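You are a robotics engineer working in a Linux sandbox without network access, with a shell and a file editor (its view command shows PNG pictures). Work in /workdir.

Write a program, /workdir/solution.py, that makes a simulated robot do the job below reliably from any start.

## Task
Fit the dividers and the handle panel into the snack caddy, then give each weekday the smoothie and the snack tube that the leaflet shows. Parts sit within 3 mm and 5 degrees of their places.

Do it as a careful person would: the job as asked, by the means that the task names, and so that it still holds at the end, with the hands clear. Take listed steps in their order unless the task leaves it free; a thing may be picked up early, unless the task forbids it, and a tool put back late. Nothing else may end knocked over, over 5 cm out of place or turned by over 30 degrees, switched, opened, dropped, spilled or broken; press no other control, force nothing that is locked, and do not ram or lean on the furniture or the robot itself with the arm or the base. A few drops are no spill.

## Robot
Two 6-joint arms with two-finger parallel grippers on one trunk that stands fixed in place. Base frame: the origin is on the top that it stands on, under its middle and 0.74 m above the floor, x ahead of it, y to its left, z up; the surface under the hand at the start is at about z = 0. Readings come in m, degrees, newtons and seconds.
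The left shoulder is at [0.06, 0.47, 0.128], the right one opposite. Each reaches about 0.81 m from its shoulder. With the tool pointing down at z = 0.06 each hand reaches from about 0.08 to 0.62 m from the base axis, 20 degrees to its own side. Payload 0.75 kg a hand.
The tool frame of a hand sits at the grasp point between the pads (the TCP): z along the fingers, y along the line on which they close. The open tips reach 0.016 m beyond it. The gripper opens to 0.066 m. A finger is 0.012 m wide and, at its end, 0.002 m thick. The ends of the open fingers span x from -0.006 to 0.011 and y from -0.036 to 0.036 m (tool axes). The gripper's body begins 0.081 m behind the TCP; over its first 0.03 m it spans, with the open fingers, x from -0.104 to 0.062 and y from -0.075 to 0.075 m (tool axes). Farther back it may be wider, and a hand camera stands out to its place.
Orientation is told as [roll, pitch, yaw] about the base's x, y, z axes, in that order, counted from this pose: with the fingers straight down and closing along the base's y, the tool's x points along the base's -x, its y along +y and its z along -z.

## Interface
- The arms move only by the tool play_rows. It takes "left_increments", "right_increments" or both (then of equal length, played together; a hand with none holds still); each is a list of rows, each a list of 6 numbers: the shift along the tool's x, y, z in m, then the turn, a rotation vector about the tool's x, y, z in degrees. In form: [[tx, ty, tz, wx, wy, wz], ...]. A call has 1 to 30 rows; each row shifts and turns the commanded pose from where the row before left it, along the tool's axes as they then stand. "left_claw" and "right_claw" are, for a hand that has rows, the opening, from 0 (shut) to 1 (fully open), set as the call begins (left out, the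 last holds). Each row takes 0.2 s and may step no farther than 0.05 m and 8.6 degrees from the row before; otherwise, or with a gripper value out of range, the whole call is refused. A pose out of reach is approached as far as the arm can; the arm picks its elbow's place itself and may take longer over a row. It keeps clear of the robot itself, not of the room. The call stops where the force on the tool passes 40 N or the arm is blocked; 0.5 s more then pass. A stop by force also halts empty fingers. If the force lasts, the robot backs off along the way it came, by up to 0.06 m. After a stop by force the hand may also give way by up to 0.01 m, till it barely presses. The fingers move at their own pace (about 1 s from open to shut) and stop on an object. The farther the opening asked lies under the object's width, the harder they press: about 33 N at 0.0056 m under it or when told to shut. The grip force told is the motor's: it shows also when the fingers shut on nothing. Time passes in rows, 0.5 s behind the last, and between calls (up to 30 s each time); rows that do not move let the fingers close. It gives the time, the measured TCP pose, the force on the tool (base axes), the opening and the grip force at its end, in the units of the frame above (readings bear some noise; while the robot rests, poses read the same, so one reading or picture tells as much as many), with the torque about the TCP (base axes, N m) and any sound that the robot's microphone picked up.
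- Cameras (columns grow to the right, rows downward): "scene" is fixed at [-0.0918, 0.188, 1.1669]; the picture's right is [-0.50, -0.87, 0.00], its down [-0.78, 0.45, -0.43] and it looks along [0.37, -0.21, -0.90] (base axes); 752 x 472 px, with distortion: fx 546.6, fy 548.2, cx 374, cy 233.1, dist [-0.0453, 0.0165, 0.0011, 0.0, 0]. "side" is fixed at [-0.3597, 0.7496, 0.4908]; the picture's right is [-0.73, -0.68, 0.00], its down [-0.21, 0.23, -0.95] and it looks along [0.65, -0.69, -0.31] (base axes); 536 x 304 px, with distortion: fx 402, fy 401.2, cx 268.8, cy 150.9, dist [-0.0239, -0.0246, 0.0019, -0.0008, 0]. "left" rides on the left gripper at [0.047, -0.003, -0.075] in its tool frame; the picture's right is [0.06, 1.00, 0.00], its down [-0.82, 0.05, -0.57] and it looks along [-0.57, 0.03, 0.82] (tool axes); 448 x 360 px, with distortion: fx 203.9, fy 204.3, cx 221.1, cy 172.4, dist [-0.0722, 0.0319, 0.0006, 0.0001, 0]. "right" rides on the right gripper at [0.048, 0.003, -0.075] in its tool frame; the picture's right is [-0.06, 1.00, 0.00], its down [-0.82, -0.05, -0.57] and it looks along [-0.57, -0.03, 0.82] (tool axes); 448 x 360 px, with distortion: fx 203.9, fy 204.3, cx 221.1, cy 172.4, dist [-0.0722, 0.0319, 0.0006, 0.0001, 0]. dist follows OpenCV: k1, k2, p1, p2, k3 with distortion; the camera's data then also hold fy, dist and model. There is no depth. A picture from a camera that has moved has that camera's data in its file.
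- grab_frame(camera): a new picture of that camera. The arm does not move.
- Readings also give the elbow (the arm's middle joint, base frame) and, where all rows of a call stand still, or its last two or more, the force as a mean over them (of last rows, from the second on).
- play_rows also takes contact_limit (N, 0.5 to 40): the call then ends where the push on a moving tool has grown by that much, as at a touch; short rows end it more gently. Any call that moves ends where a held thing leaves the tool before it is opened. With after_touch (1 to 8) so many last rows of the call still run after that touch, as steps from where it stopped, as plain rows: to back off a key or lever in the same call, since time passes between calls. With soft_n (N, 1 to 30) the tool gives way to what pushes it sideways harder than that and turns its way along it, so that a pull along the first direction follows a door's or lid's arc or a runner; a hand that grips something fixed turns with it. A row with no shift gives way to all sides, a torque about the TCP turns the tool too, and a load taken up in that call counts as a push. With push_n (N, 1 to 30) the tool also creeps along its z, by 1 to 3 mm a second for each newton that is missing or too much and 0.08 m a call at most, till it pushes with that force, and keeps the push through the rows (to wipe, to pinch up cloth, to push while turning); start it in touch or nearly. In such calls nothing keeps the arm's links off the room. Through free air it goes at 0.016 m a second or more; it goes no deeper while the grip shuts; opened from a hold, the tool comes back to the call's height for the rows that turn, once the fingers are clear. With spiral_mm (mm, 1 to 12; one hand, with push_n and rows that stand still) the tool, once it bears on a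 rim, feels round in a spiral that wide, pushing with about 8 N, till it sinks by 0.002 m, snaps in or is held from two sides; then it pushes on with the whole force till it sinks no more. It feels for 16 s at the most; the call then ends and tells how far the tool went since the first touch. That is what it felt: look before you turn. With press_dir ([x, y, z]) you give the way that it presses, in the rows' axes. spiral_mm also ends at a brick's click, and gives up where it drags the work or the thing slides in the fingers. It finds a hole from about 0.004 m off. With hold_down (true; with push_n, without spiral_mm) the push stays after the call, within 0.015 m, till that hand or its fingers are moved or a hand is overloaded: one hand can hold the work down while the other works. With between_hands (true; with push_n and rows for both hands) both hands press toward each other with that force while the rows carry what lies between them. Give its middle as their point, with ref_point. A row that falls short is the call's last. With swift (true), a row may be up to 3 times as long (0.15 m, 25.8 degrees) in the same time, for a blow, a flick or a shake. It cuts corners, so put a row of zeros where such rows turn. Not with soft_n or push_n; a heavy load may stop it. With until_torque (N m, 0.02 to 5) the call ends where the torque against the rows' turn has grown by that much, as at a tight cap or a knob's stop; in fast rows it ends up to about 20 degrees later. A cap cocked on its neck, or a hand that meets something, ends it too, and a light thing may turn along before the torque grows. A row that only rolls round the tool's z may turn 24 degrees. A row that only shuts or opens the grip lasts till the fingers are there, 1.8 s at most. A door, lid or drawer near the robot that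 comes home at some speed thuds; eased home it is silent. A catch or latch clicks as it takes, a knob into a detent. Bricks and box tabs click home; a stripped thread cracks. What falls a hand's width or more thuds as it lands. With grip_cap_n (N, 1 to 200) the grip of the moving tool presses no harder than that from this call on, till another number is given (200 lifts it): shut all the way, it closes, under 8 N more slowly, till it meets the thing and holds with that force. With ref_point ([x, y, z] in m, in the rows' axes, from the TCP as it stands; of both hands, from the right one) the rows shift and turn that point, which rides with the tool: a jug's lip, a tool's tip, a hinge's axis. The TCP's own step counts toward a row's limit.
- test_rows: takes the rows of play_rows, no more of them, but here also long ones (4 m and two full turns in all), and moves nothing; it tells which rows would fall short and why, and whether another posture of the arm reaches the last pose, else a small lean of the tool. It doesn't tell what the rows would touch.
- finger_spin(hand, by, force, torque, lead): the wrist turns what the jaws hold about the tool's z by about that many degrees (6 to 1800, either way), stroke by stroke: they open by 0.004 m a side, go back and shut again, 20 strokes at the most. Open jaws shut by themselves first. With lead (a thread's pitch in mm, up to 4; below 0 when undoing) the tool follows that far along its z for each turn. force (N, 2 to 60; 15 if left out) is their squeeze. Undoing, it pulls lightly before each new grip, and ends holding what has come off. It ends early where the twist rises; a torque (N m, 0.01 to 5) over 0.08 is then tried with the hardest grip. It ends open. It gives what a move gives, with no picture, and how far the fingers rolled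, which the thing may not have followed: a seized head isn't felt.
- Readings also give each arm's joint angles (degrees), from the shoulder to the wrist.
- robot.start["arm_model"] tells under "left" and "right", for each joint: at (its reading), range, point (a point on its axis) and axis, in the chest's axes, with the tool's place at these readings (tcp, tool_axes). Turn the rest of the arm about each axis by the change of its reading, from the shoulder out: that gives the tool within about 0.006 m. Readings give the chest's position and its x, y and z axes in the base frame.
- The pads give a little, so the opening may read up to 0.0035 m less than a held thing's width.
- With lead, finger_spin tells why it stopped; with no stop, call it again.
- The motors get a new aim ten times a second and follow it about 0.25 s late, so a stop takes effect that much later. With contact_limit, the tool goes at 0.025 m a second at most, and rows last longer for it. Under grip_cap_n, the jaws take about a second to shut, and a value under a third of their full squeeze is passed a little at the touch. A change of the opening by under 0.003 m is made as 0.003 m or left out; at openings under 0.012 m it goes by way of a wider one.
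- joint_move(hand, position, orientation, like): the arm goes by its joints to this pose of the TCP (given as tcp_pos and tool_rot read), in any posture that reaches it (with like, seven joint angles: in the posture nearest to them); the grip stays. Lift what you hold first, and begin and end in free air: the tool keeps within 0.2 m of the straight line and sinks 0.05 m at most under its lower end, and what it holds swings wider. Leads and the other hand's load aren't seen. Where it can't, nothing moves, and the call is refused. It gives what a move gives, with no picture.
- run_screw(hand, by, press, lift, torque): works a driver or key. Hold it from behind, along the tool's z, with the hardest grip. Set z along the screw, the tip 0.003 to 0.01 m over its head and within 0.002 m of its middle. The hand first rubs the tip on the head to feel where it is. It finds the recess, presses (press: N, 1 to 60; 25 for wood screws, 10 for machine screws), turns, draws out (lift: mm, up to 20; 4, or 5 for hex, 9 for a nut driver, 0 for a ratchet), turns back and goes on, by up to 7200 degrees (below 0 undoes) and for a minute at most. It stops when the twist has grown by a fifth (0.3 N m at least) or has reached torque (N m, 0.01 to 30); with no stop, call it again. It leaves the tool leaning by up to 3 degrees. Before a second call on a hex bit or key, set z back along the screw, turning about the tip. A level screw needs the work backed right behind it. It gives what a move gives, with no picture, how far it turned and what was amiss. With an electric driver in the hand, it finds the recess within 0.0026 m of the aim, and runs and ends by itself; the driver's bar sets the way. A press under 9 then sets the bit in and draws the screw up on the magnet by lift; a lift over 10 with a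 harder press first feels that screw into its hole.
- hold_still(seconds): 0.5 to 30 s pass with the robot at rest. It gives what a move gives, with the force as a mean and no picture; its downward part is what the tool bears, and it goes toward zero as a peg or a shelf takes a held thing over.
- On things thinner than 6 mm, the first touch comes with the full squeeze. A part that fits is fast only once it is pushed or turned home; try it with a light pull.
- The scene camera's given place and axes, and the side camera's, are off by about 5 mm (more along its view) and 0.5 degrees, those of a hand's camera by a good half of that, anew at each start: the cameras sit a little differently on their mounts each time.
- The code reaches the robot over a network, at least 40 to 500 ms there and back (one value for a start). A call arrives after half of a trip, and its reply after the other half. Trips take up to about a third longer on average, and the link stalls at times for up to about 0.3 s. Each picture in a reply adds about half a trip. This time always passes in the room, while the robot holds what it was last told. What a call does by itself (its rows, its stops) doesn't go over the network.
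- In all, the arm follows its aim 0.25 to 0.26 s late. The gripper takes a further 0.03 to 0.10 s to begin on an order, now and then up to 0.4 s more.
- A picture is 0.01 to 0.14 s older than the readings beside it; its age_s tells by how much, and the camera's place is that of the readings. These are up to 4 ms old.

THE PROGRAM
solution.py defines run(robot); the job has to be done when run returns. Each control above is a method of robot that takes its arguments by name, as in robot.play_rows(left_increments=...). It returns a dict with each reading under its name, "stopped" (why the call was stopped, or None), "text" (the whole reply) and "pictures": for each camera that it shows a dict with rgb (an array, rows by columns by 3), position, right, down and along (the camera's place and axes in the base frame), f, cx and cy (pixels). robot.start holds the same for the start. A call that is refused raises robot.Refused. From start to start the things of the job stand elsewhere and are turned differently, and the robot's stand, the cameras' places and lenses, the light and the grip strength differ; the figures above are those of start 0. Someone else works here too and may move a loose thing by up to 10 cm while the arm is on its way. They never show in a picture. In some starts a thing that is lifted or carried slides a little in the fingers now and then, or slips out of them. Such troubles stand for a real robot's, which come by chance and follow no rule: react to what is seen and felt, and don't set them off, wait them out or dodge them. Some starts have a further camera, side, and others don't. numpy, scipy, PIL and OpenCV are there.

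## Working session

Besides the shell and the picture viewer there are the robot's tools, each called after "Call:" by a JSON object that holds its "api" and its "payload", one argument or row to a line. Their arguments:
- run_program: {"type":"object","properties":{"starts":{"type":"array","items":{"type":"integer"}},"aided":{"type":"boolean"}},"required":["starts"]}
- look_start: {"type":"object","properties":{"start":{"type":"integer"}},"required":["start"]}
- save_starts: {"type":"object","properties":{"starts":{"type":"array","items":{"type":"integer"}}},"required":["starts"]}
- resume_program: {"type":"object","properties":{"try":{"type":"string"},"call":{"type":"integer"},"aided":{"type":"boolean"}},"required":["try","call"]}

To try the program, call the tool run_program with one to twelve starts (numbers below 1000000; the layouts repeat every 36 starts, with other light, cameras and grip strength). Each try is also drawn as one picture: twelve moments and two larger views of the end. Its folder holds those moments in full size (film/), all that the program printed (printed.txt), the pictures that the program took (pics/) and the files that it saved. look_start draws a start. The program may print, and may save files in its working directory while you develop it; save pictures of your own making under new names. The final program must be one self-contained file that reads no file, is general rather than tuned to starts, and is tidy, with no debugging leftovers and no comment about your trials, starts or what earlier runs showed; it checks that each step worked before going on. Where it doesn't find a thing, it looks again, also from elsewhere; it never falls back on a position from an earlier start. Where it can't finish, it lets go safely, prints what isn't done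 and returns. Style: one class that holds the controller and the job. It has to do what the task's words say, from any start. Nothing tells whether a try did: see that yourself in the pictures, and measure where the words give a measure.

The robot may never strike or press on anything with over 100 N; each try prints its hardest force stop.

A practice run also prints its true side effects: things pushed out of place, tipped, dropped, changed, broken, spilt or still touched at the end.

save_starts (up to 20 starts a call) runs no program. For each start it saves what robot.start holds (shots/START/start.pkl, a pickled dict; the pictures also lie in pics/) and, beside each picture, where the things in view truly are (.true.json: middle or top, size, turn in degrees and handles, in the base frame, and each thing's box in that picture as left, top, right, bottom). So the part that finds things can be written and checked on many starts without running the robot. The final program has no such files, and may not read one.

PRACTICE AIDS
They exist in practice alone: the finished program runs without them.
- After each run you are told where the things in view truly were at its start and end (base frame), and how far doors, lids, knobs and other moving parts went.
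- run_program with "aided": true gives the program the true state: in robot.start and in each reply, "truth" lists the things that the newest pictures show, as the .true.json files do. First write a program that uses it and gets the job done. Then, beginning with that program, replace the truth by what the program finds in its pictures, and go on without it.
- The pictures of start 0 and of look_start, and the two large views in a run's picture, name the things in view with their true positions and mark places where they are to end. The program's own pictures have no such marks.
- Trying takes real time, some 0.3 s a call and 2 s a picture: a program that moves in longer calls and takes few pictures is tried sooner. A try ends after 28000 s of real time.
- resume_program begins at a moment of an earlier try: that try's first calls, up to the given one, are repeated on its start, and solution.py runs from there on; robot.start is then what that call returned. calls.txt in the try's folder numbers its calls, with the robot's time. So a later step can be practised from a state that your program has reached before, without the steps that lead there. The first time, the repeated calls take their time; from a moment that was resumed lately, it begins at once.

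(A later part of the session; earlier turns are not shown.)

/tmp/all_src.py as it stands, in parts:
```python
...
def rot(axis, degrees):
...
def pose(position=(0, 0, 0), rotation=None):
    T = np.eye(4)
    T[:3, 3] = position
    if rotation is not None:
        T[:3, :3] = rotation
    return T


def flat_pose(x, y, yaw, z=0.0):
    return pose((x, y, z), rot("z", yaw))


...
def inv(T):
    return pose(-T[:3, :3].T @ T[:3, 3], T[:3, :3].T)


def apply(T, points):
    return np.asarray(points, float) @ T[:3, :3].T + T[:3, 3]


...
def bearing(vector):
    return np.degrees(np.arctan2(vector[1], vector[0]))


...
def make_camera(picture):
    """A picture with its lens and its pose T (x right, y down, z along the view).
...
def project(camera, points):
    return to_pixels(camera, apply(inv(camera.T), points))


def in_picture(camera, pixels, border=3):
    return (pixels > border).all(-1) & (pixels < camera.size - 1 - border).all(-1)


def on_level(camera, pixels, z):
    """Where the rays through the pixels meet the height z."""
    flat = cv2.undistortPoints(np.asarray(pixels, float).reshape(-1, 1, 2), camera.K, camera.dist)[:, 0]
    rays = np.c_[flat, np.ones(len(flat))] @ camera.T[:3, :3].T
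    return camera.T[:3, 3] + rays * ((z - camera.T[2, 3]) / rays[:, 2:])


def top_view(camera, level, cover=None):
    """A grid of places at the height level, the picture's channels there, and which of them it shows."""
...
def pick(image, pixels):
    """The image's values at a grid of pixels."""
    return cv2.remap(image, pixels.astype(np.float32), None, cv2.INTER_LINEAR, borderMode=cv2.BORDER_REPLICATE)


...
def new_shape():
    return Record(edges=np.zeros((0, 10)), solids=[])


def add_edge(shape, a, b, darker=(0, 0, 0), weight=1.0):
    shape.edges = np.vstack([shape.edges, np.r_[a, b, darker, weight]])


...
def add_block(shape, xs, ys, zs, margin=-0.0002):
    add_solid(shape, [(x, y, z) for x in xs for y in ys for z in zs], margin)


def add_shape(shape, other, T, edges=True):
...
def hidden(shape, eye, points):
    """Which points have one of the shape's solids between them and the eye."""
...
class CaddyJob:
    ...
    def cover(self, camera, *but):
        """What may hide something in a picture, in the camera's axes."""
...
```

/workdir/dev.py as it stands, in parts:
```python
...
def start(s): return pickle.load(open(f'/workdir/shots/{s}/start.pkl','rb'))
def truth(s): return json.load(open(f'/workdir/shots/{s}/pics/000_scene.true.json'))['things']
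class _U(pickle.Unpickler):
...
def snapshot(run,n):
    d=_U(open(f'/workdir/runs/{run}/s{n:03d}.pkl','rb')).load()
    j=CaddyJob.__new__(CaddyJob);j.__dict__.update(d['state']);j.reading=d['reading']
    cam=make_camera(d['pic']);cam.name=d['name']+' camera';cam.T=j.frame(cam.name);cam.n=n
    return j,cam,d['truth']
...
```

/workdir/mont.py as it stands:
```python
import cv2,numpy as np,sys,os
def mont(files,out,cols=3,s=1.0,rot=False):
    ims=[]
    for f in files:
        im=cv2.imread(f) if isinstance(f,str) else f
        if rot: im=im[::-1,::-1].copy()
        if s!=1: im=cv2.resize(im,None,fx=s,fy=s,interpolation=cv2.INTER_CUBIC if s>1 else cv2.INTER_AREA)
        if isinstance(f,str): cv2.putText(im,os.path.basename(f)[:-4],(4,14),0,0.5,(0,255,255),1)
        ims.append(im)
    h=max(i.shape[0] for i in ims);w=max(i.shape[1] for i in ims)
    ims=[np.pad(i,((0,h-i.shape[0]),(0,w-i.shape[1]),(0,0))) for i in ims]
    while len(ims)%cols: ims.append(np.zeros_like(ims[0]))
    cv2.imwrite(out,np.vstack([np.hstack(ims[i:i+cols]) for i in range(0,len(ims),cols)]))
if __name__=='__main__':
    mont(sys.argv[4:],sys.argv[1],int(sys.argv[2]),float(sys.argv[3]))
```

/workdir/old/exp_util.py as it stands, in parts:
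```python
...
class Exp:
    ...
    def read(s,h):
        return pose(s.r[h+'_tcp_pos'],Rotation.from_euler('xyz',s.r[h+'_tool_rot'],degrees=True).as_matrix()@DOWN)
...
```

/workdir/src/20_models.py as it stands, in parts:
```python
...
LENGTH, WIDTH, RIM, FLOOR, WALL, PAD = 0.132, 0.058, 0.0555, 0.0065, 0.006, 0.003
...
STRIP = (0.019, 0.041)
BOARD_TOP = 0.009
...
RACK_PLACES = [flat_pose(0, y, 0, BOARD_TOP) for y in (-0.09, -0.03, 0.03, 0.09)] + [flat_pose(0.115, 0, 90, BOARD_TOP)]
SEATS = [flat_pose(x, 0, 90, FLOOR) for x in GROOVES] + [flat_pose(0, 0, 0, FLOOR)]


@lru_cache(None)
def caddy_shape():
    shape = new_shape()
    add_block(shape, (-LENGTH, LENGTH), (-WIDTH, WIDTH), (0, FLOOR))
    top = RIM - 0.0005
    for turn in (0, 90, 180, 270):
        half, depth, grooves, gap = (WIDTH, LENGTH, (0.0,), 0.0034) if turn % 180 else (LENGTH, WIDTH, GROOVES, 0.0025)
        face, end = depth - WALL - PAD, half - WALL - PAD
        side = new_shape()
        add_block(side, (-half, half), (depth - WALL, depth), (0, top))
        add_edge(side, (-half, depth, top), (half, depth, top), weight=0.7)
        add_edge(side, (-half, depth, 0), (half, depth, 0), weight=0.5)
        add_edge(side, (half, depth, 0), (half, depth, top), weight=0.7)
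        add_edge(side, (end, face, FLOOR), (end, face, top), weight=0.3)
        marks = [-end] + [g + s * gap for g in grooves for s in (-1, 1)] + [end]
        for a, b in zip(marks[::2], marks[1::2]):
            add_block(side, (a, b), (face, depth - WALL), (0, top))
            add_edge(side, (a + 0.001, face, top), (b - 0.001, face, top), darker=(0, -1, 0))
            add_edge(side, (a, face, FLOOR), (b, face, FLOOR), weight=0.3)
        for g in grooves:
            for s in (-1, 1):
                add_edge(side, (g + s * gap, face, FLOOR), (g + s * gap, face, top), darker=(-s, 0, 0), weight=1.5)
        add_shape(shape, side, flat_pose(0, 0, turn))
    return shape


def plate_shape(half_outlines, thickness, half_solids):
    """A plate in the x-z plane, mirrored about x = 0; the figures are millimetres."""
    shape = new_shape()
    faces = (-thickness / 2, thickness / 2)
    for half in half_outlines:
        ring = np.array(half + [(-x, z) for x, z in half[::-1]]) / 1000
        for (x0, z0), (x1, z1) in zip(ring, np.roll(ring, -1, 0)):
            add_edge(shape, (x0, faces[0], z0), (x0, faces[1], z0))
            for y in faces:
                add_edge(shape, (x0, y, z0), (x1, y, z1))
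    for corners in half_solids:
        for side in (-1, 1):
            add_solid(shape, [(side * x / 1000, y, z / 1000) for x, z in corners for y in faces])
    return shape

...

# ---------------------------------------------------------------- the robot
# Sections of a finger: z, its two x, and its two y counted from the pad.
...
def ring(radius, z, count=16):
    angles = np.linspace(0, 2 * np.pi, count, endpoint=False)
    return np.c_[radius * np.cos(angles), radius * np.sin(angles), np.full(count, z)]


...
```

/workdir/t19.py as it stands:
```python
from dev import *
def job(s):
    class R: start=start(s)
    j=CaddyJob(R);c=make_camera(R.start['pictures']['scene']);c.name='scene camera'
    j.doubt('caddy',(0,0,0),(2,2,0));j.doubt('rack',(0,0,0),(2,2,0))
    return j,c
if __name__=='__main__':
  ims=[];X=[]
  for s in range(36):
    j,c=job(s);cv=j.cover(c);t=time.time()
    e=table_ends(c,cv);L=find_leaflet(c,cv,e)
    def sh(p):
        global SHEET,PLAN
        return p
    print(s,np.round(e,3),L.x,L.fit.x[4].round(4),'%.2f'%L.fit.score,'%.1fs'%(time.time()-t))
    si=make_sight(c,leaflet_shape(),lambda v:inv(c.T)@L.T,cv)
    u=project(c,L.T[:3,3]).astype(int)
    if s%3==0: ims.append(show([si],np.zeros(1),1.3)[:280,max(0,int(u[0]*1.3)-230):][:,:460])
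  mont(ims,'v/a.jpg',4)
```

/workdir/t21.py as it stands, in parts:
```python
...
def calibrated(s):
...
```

View /workdir/v/a.jpg

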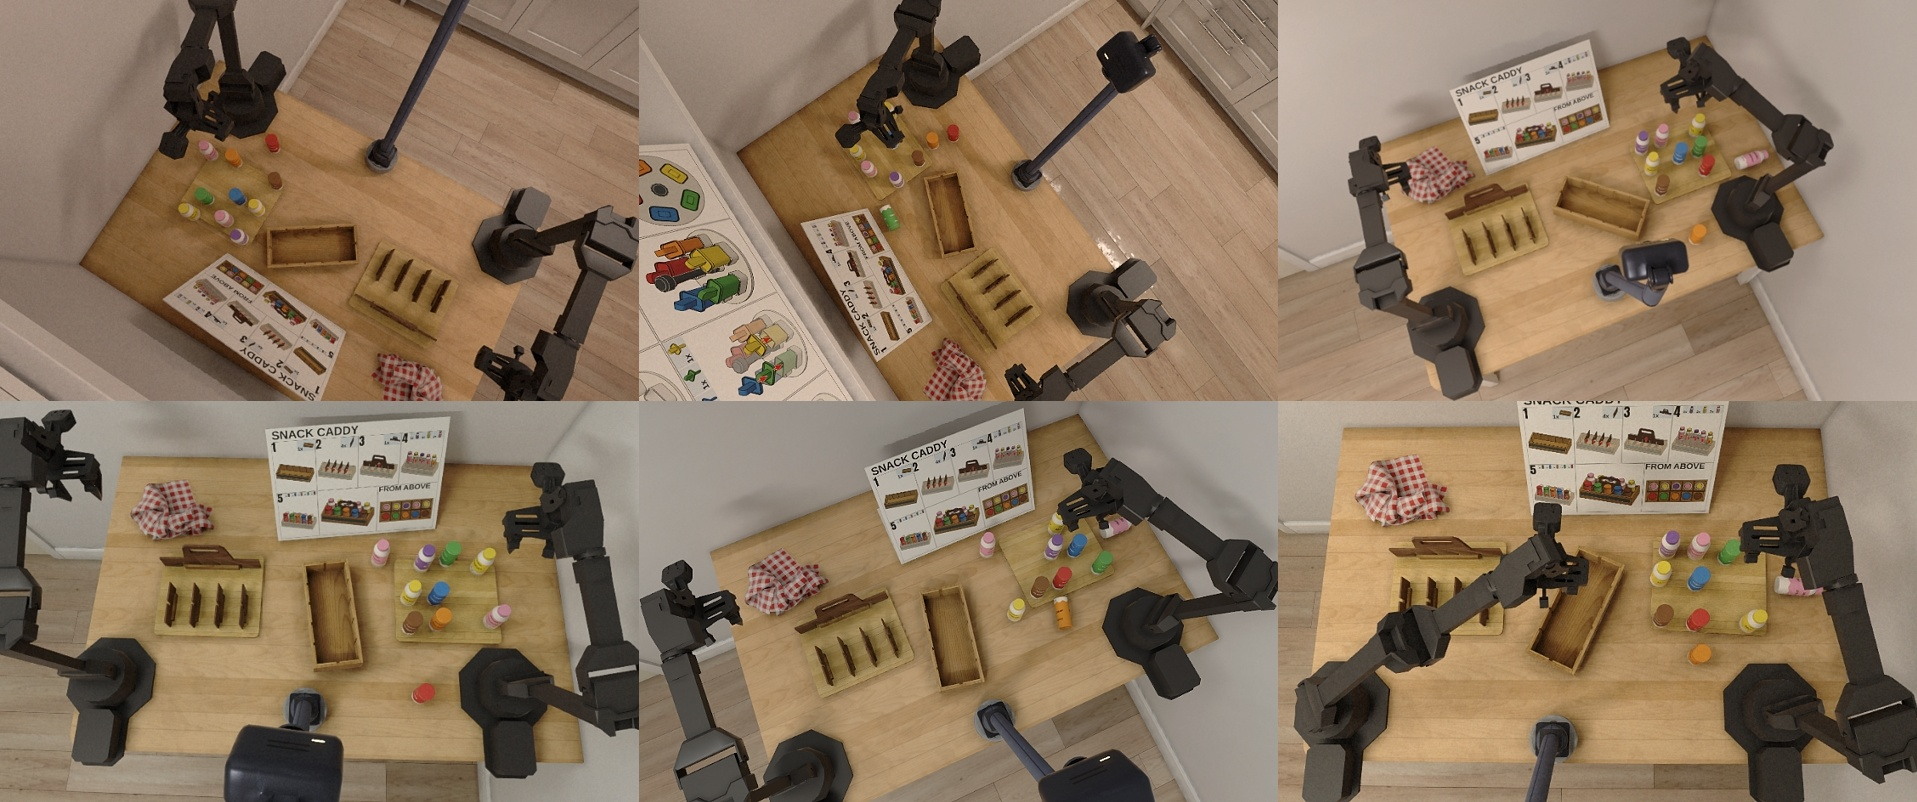

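```bash
cd /workdir
python3 - <<'E'
p='src/20_models.py';s=open(p).read()
a=s.index('@lru_cache(None)\ndef rack_shape');b=s.index('# ---------------------------------------------------------------- the robot')
s=s[:a]+'''@lru_cache(None)
def slab_shape(xs, ys, top, weight=1.0):
    """A board or the table, known by the edges of its top."""
    shape = new_shape()
    corners = [(xs[0], ys[0], top), (xs[1], ys[0], top), (xs[1], ys[1], top), (xs[0], ys[1], top)]
    for a, b in zip(corners, corners[1:] + corners[:1]):
        add_edge(shape, a, b, weight=weight)
    return shape


@lru_cache(None)
def rack_shape():
    """The board with the rails between which the dividers and the panel stand."""
    shape = add_shape(new_shape(), slab_shape(*RACK, BOARD_TOP, 0.3), np.eye(4))
    for index, place in enumerate(RACK_PLACES):
        length, gap, height = (0.036, 0.0025, 0.011) if index < 4 else (0.072, 0.0035, 0.018)
        rails = new_shape()
        for side in (-1, 1):
            add_block(rails, (-length, length), (side * gap, side * (gap + 0.006)), (0, height), margin=0.0005)
        add_shape(shape, rails, place)
    return shape


@lru_cache(None)
def leaflet_shape():
    sheet = new_shape()
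    for (x0, x1, z0, z1), inward, weight in ((SHEET, -1, 1), (PLAN, 1, 2)):
        corners = np.array([(x0, 0, z0), (x1, 0, z0), (x1, 0, z1), (x0, 0, z1)])
        for a, b in zip(corners, np.roll(corners, -1, 0)):
            add_edge(sheet, a, b, inward * (corners.mean(0) - (a + b) / 2), weight)
    add_block(sheet, SHEET[:2], (0.001, 0.004), SHEET[2:])
    return add_shape(new_shape(), sheet, SHEET_POSE)


def plan_points(x, y):
    """Where the leaflet's picture from above shows the point (x, y) of the caddy."""
    scale = (PLAN[1] - PLAN[0]) / (2 * LENGTH)
    return apply(SHEET_POSE, np.stack([np.mean(PLAN[:2]) + scale * x, 0 * x, np.mean(PLAN[2:]) + scale * y], -1))


'''+s[b:]
s=s.replace('''SEATS = [flat''','''TABLE, BOARD, RACK = ((-0.4, 0.4), (-0.6, 0.6)), ((-0.11, 0.11), (-0.131, 0.131)), ((-0.07, 0.141), (-0.131, 0.131))
SHEET, PLAN, SHEET_POSE = (-0.21, 0.21, 0, 0.301), (0.0576, 0.193, 0.0343, 0.0935), pose((0, 0, 0.009), rot("x", -30.4))
CELLS = [(x, y) for y in (0.026, -0.026) for x in (0, -0.05, 0.05, -0.1, 0.1)]
SEATS = [flat''')
s=s.replace('''        add_shape(shape, side, flat_pose(0, 0, turn))
    return shape
''','''        add_shape(shape, side, flat_pose(0, 0, turn))
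    for z, inward in zip(STRIP, (1, -1)):
        add_edge(shape, (-0.125, -WIDTH - 0.0003, z), (0.125, -WIDTH - 0.0003, z), darker=(0, 0, inward), weight=0.5)
    return shape
''')
open(p,'w').write(s)
E
cat > src/30_scene.py <<'E'


# ---------------------------------------------------------------- colours
# A colour is given in a camera's three channels, counted from the leaflet's white.

KINDS = {"strawberry smoothie": (-0.25, 0.38, -0.14), "mango smoothie": (-0.45, 0.1, 1.1),
         "blueberry smoothie": (-0.6, 0.35, -0.55), "raisin tube": (-0.85, 1.05, 0.13),
         "pistachio tube": (-0.7, -0.52, 0.7), "apricot tube": (-0.6, 0.48, 1.0),
         "cashew tube": (-0.65, -0.58, -0.42), "almond tube": (-1.0, 0.47, 0.45)}
WOODS = ((-0.37, 0.185, 0.34), (-0.45, 0.175, 0.6), (-0.7, 0.28, 0.62))
WHITE, BLACK = (-0.2, 0.01, 0.04), (-1.6, 0.05, 0.05)


def colour_shares(colours):
    """How much each colour is like each of the kinds, like wood and like white."""
    likeness = []
    for brightness, *tint in list(KINDS.values()) + [*WOODS, WHITE, BLACK]:
        strength = np.hypot(*tint)
        spreads = np.array([0.3, 0.05 + 0.2 * strength, 0.045 + 0.05 * strength])
        axes = (rot("x", bearing(tint)) / spreads).astype(np.float32)
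        distance = (((colours - np.float32([brightness, *tint])) @ axes) ** 2).sum(-1)
        likeness.append((1 + distance / 8) ** -5 / np.float32(spreads.prod()))
    shares = np.stack(likeness, -1)
    shares /= shares.sum(-1, keepdims=True) + 1e-3
    return np.concatenate([shares[..., :len(KINDS)], shares[..., len(KINDS):-2].sum(-1, keepdims=True), shares[..., -2:-1]], -1)


def table_colour(camera, cover=None):
    grid, channels, shown = top_view(camera, 0.0, cover)
    return np.median(channels[shown & (abs(grid[..., :2] - (0.35, 0)) < (0.3, 0.55)).all(-1)], axis=0)


def guess_leaflet(camera, cover, far_edge):
    """Roughly where the leaflet stands, from the near edge of the largest white patch on the table; or None."""
    grid, channels, shown = top_view(camera, SHEET_POSE[2, 3], cover)
    relative = channels - table_colour(camera, cover)
    paper = shown & (relative[..., 0] > -0.15) & (relative[..., 1:].sum(2) < -0.25) & (abs(grid[..., 1]) < 0.5)
    paper &= (grid[..., 0] > 0) & (grid[..., 0] < far_edge - 0.03)
    count, labels, stats, _ = cv2.connectedComponentsWithStats(cv2.erode(paper.astype(np.uint8), np.ones((3, 3))))
    if count < 2:
        return None
    patch, edges = grid[labels == 1 + stats[1:, cv2.CC_STAT_AREA].argmax()], []
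    for yaw in np.arange(-135, -44, 1.5):
        local = patch @ rot("z", yaw)
        for level in np.percentile(local[:, 1], (0.2, 1.5)):
            along = local[abs(local[:, 1] - level - 0.004) < 0.006, 0]
            edges.append((len(along), *(rot("z", yaw) @ (along.mean(), level - 0.004, 0))[:2], yaw))
    return max(edges)[1:]


# ---------------------------------------------------------------- finding items by their colours
# A stance is (x, y, heading) of an item's middle; the heading, from foot to cap, counts only where it lies.

def item_pose(size, stance, lying, ground):
    middle = np.array([stance[0], stance[1], ground + (size.radius if lying else size.height / 2)])
    R = rot("z", stance[2]) @ rot("y", 90) if lying else np.eye(3)
    return pose(middle - R[:, 2] * size.height / 2, R)


def paint_match(camera, evidence, size, feet, axes):
    """For many poses of an item, how many pixels speak for it, and how many it fills.
    The evidence holds what each pixel tells for a coloured part, for a white part and for the space beside the item."""
    patches = []
    for z0, r0, z1, r1, white in size.bands:
        count, slope = int(np.ceil((z1 - z0) / 0.012)), (r0 - r1) / (z1 - z0)
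        for share in (np.arange(count) + 0.5) / count:
            z, r, area = z0 + share * (z1 - z0), r0 + share * (r1 - r0), (z1 - z0) / count * r0 * 0.55
            patches += [(r * np.cos(a), r * np.sin(a), z, np.cos(a) * area, slope * area, white) for a in np.arange(-2, 3) * 0.55]
            patches += [(0, side * (r + 0.007), z, area, area / 2, 2) for side in (-1, 1)]
    for z, r, facing, white in ((0, size.radius, -1, True), (size.height, size.bands[-1][3], 1, False)):
        patches += [(*point, 0, facing * 0.4 * r * r, white) for point in ring(0.7 * r, z, 8)]
        patches += [(0, y, z + facing * 0.006, 0, 0, 2) for y in ()]
    patches = np.array(patches, float)
    to_eye = camera.T[:3, 3] - feet - axes * size.height / 2
    distance = np.linalg.norm(to_eye, axis=1, keepdims=True)
    axial = (to_eye * axes).sum(1, keepdims=True)
    toward = to_eye - axial * axes
    radial = np.linalg.norm(toward, axis=1, keepdims=True) + 1e-9
    frames = np.stack([toward / radial, np.cross(axes, toward / radial), axes], 1)
    pixels = project(camera, feet[:, None] + patches[:, :3] @ frames)
    areas = np.maximum(radial * patches[:, 3] + axial * patches[:, 4], 0) * camera.K[0, 0] ** 2 / distance ** 3
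    roles = patches[:, 5].astype(int)
    values = pick(evidence, pixels)[:, np.arange(len(roles)), roles] * in_picture(camera, pixels, 0)
    return (values * areas).sum(1), areas[:, roles < 2].sum(1)


def item_guesses(camera, shares, kind, size, ground, count=4):
    """The poses that best explain where a picture has the colour of a kind, each with the share of it that is seen.
    ground(stances, lying) gives the heights on which things would rest there, nan where none can be."""
    own, wood, white = shares[..., list(KINDS).index(kind)], shares[..., -2], shares[..., -1]
    evidence = np.dstack([own - 0.7 * wood - 0.2 * white, 0.5 * white - 0.5 * wood - 0.3 * own, -0.6 * own])
    rng, seeds, smooth = np.random.default_rng(0), [], cv2.GaussianBlur(own, (0, 0), 2.0)
    while len(seeds) < 60 and smooth.max() > 0.35:
        seeds.append(np.unravel_index(smooth.argmax(), smooth.shape)[::-1])
        reach = camera.K[0, 0] * 0.015 / np.linalg.norm(on_level(camera, seeds[-1:], 0.04)[0] - camera.T[:3, 3])
        cv2.circle(smooth, tuple(map(int, seeds[-1])), int(np.clip(reach, 5, 40)), 0.0, -1)
    found = []
    for lying in (False, True) if seeds else ():
        def value(stances):
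            heading, level = np.radians(stances[:, 2]), ground(stances, lying)
            axes = np.c_[np.cos(heading), np.sin(heading), 0 * heading] if lying else np.tile((0, 0, 1.0), (len(heading), 1))
            middles = np.c_[stances[:, :2], np.nan_to_num(level) + (size.radius if lying else size.height / 2)]
            match, area = paint_match(camera, evidence, size, middles - axes * size.height / 2, axes)
            return np.where(np.isnan(level), -1, match / np.sqrt(area) / np.sqrt(area.mean())), match / area

        levels, headings = ((0.035, 0.08), range(0, 360, 30)) if lying else ((0.04, 0.06, 0.08, 0.1), (0,))
        stances = np.array([(*point[:2], heading) for z in levels for point in on_level(camera, seeds, z) for heading in headings])
        for number, step in ((40, 0.008), (24, 0.004), (24, 0.002), (24, 0.001)):
            stances = stances[np.argsort(-value(stances)[0])[:number]]
            tries = stances[:, None] + rng.normal(size=(len(stances), 16, 3)) * step * np.array([1, 1, 1500])
            tries[:, 0] = stances
            stances = tries[np.arange(len(tries)), value(tries.reshape(-1, 3))[0].reshape(len(tries), -1).argmax(1)]
        found += [(seen, item_pose(size, stance, lying, level))
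                  for stance, seen, level in zip(stances, value(stances)[1], ground(stances, lying)) if seen > 0.1]
    distinct = []
    for seen, T in sorted(found, key=lambda guess: -guess[0]):
        if all(np.abs(apply(T, [(0, 0, 0), (0, 0, 0.08)]) - apply(other, [(0, 0, 0), (0, 0, 0.08)])).max() > 0.015 for _, other in distinct):
            distinct.append((seen, T))
    return distinct[:count]
E
cat > t22.py <<'E'
from dev import *
import dev
PAL=np.array([(200,150,255),(0,255,255),(200,0,130),(0,0,255),(0,200,0),(0,140,255),(255,120,0),(20,50,120),(150,180,200),(255,255,255)],float)
ims=[]
for s in (0,3,21,24,13,22):
    c=make_camera(start(s)['pictures']['scene']);t=time.time()
    sh=colour_shares(c.channels-(table_colour(c)-np.float32(WOODS[0])));print(time.time()-t)
    ims.append(cv2.resize((sh@PAL).astype(np.uint8),None,fx=0.85,fy=0.85))
for run,n in (('011_start2',5),('011_start13',9),('011_start10',7)):
    j,c,t=snapshot(run,n);sh=colour_shares(c.channels-(table_colour(c,j.cover(c))-np.float32(WOODS[0])));ims.append((sh@PAL).astype(np.uint8))
mont(ims,'v/a.jpg',3)
E
python3 t22.py
```

```text
0.19646263122558594
0.14171338081359863
0.1565077304840088
0.16284823417663574
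0.1516282558441162
0.15700745582580566
```

View /workdir/v/a.jpg

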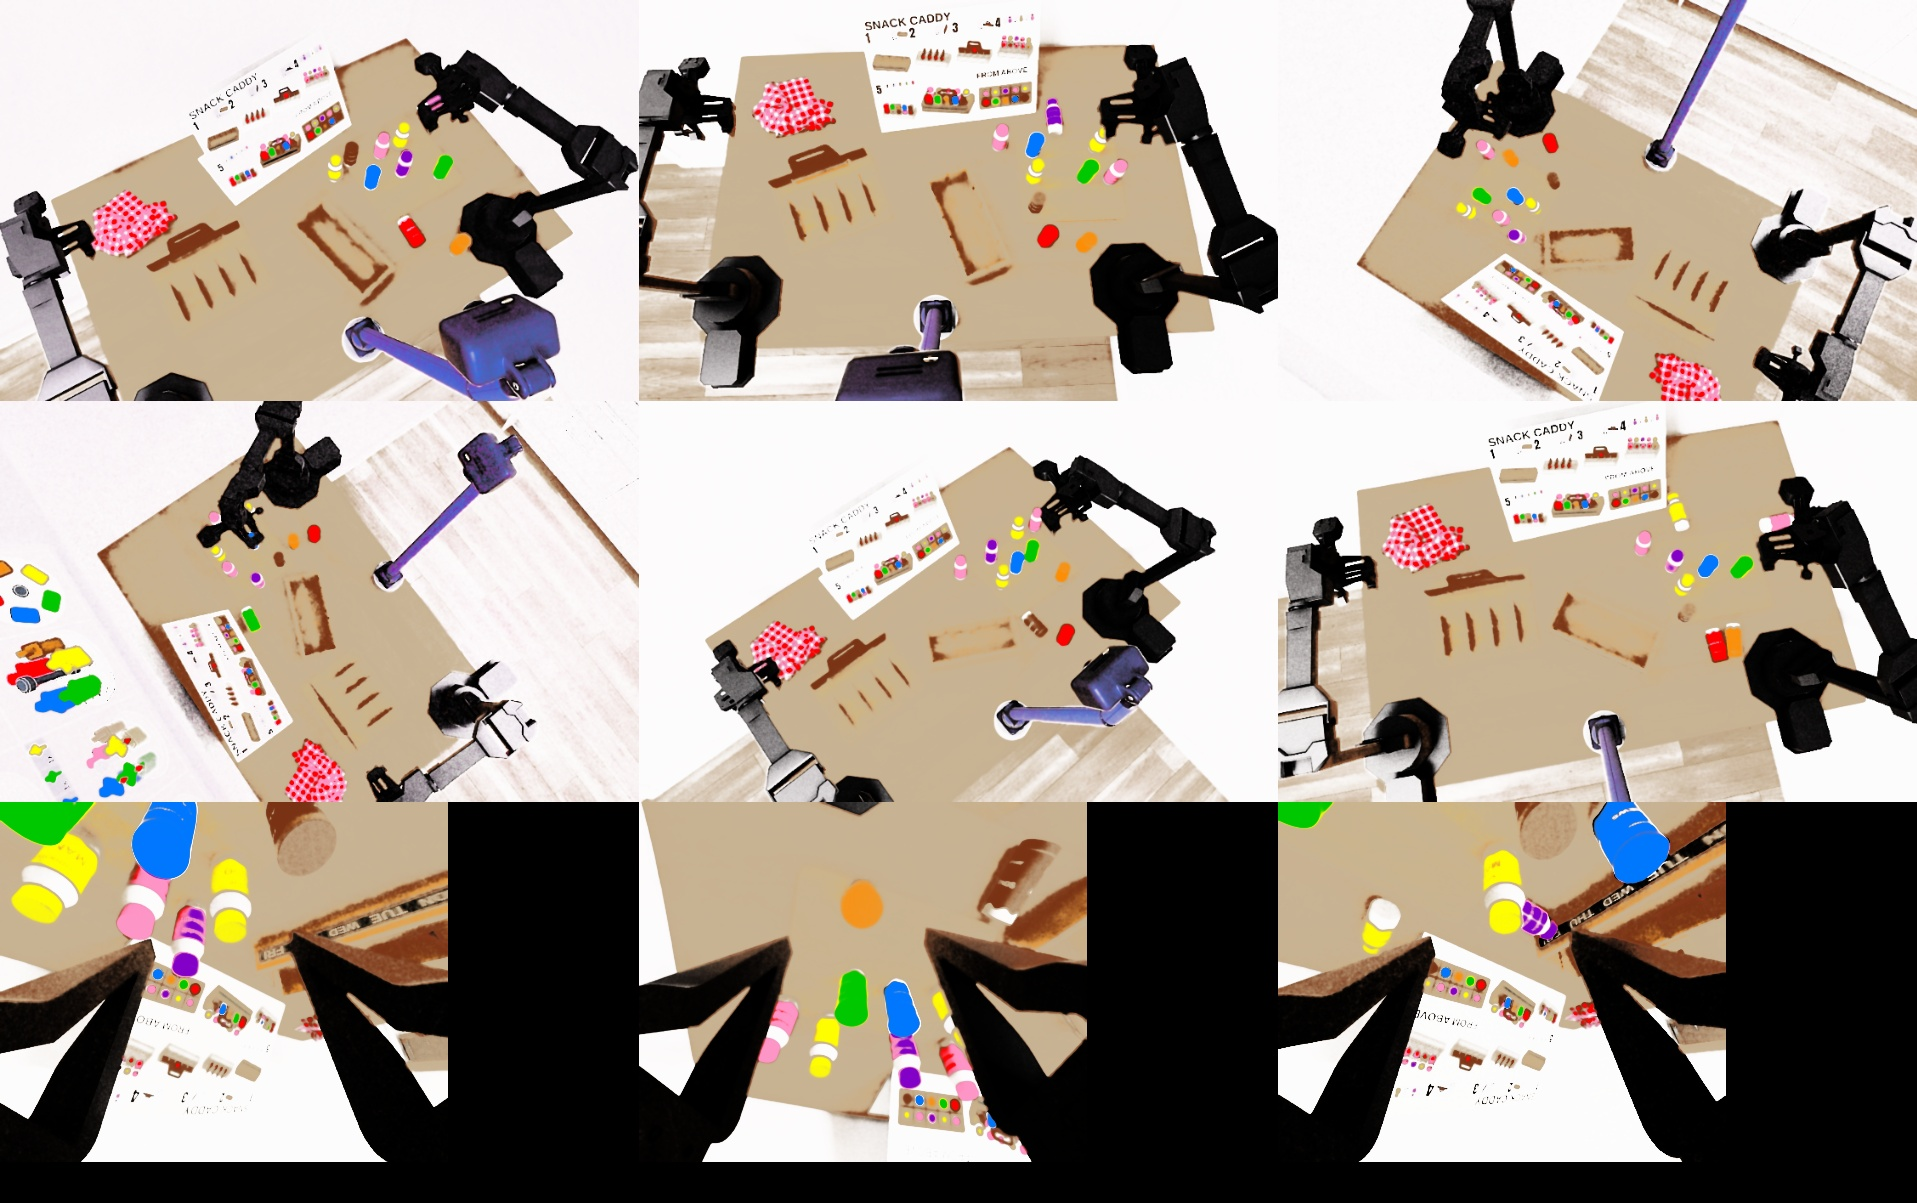

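```bash
cd /workdir && cat > t23.py <<'E'
from t21 import *
import dev
A=[];W=[];rng=np.random.default_rng(0)
def disc(T,z,r,n=30):
    a=rng.uniform(0,6.28,n);q=r*np.sqrt(rng.uniform(0,1,n));return apply(T,np.c_[q*np.cos(a),q*np.sin(a),np.full(n,z)])
def side(T,c,n=30):
    a=np.radians(bearing(apply(inv(T),c.T[:3,3]))+rng.uniform(-50,50,n));return apply(T,np.c_[0.018*np.cos(a),0.018*np.sin(a),rng.uniform(0.016,0.07,n)])
def add(L,c,w,p,cv,tag):
    px=project(c,p);ok=in_picture(c,px)&~hidden(cv,np.zeros(3),apply(inv(c.T),p))
    if ok.any(): L+= [(*v,tag) for v in pick(c.channels,px[ok][None])[0]-w]
for s in range(36):
    j,c,cv,sh,f=calibrated(s);w=table_colour(c,cv)-np.float32(WOODS[0])
    t=[t for t in truth(s) if 'almond' in t['name']][0]
    if t['tilt']<3:
        size,T=item_pose(t);add(A,c,w,disc(T,0.082,0.013),cv,0);add(A,c,w,side(T,c,10),cv,1)
    add_shape(cv,sh,inv(c.T),False)
    add(W,c,w,np.c_[rng.uniform(0.05,0.47,150),rng.uniform(-0.62,0,150),np.zeros(150)],cv,0)
for name,c,T,cv in dev._U(open('itemviews.pkl','rb')).load():
    w=table_colour(c,cv)-np.float32(WOODS[0])
    if 'almond' in name: add(A,c,w,disc(T,0.082,0.015),cv,2);add(A,c,w,side(T,c),cv,3)
im=np.full((700,1500,3),255,np.uint8)
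def dot(v,col):
    cv2.circle(im,(int(v[1]*800),int(690-v[2]*700)),1,col,-1);cv2.circle(im,(750+int(v[1]*800),int(-v[0]*400)),1,col,-1)
for v in W: dot(v,(170,170,170))
for v in A: dot(v,[(0,0,255),(255,0,0),(0,160,255),(0,170,0)][int(v[3])])
for k in np.arange(0,0.9,0.1):
    for o in(0,750): im[::6,o+int(k*800)]=0
    im[int(690-k*700),:750:6]=0;im[int(k*2*400),750::6]=0
cv2.imwrite('v/a.png',im)
E
python3 t23.py
```

```text
(no output)
```

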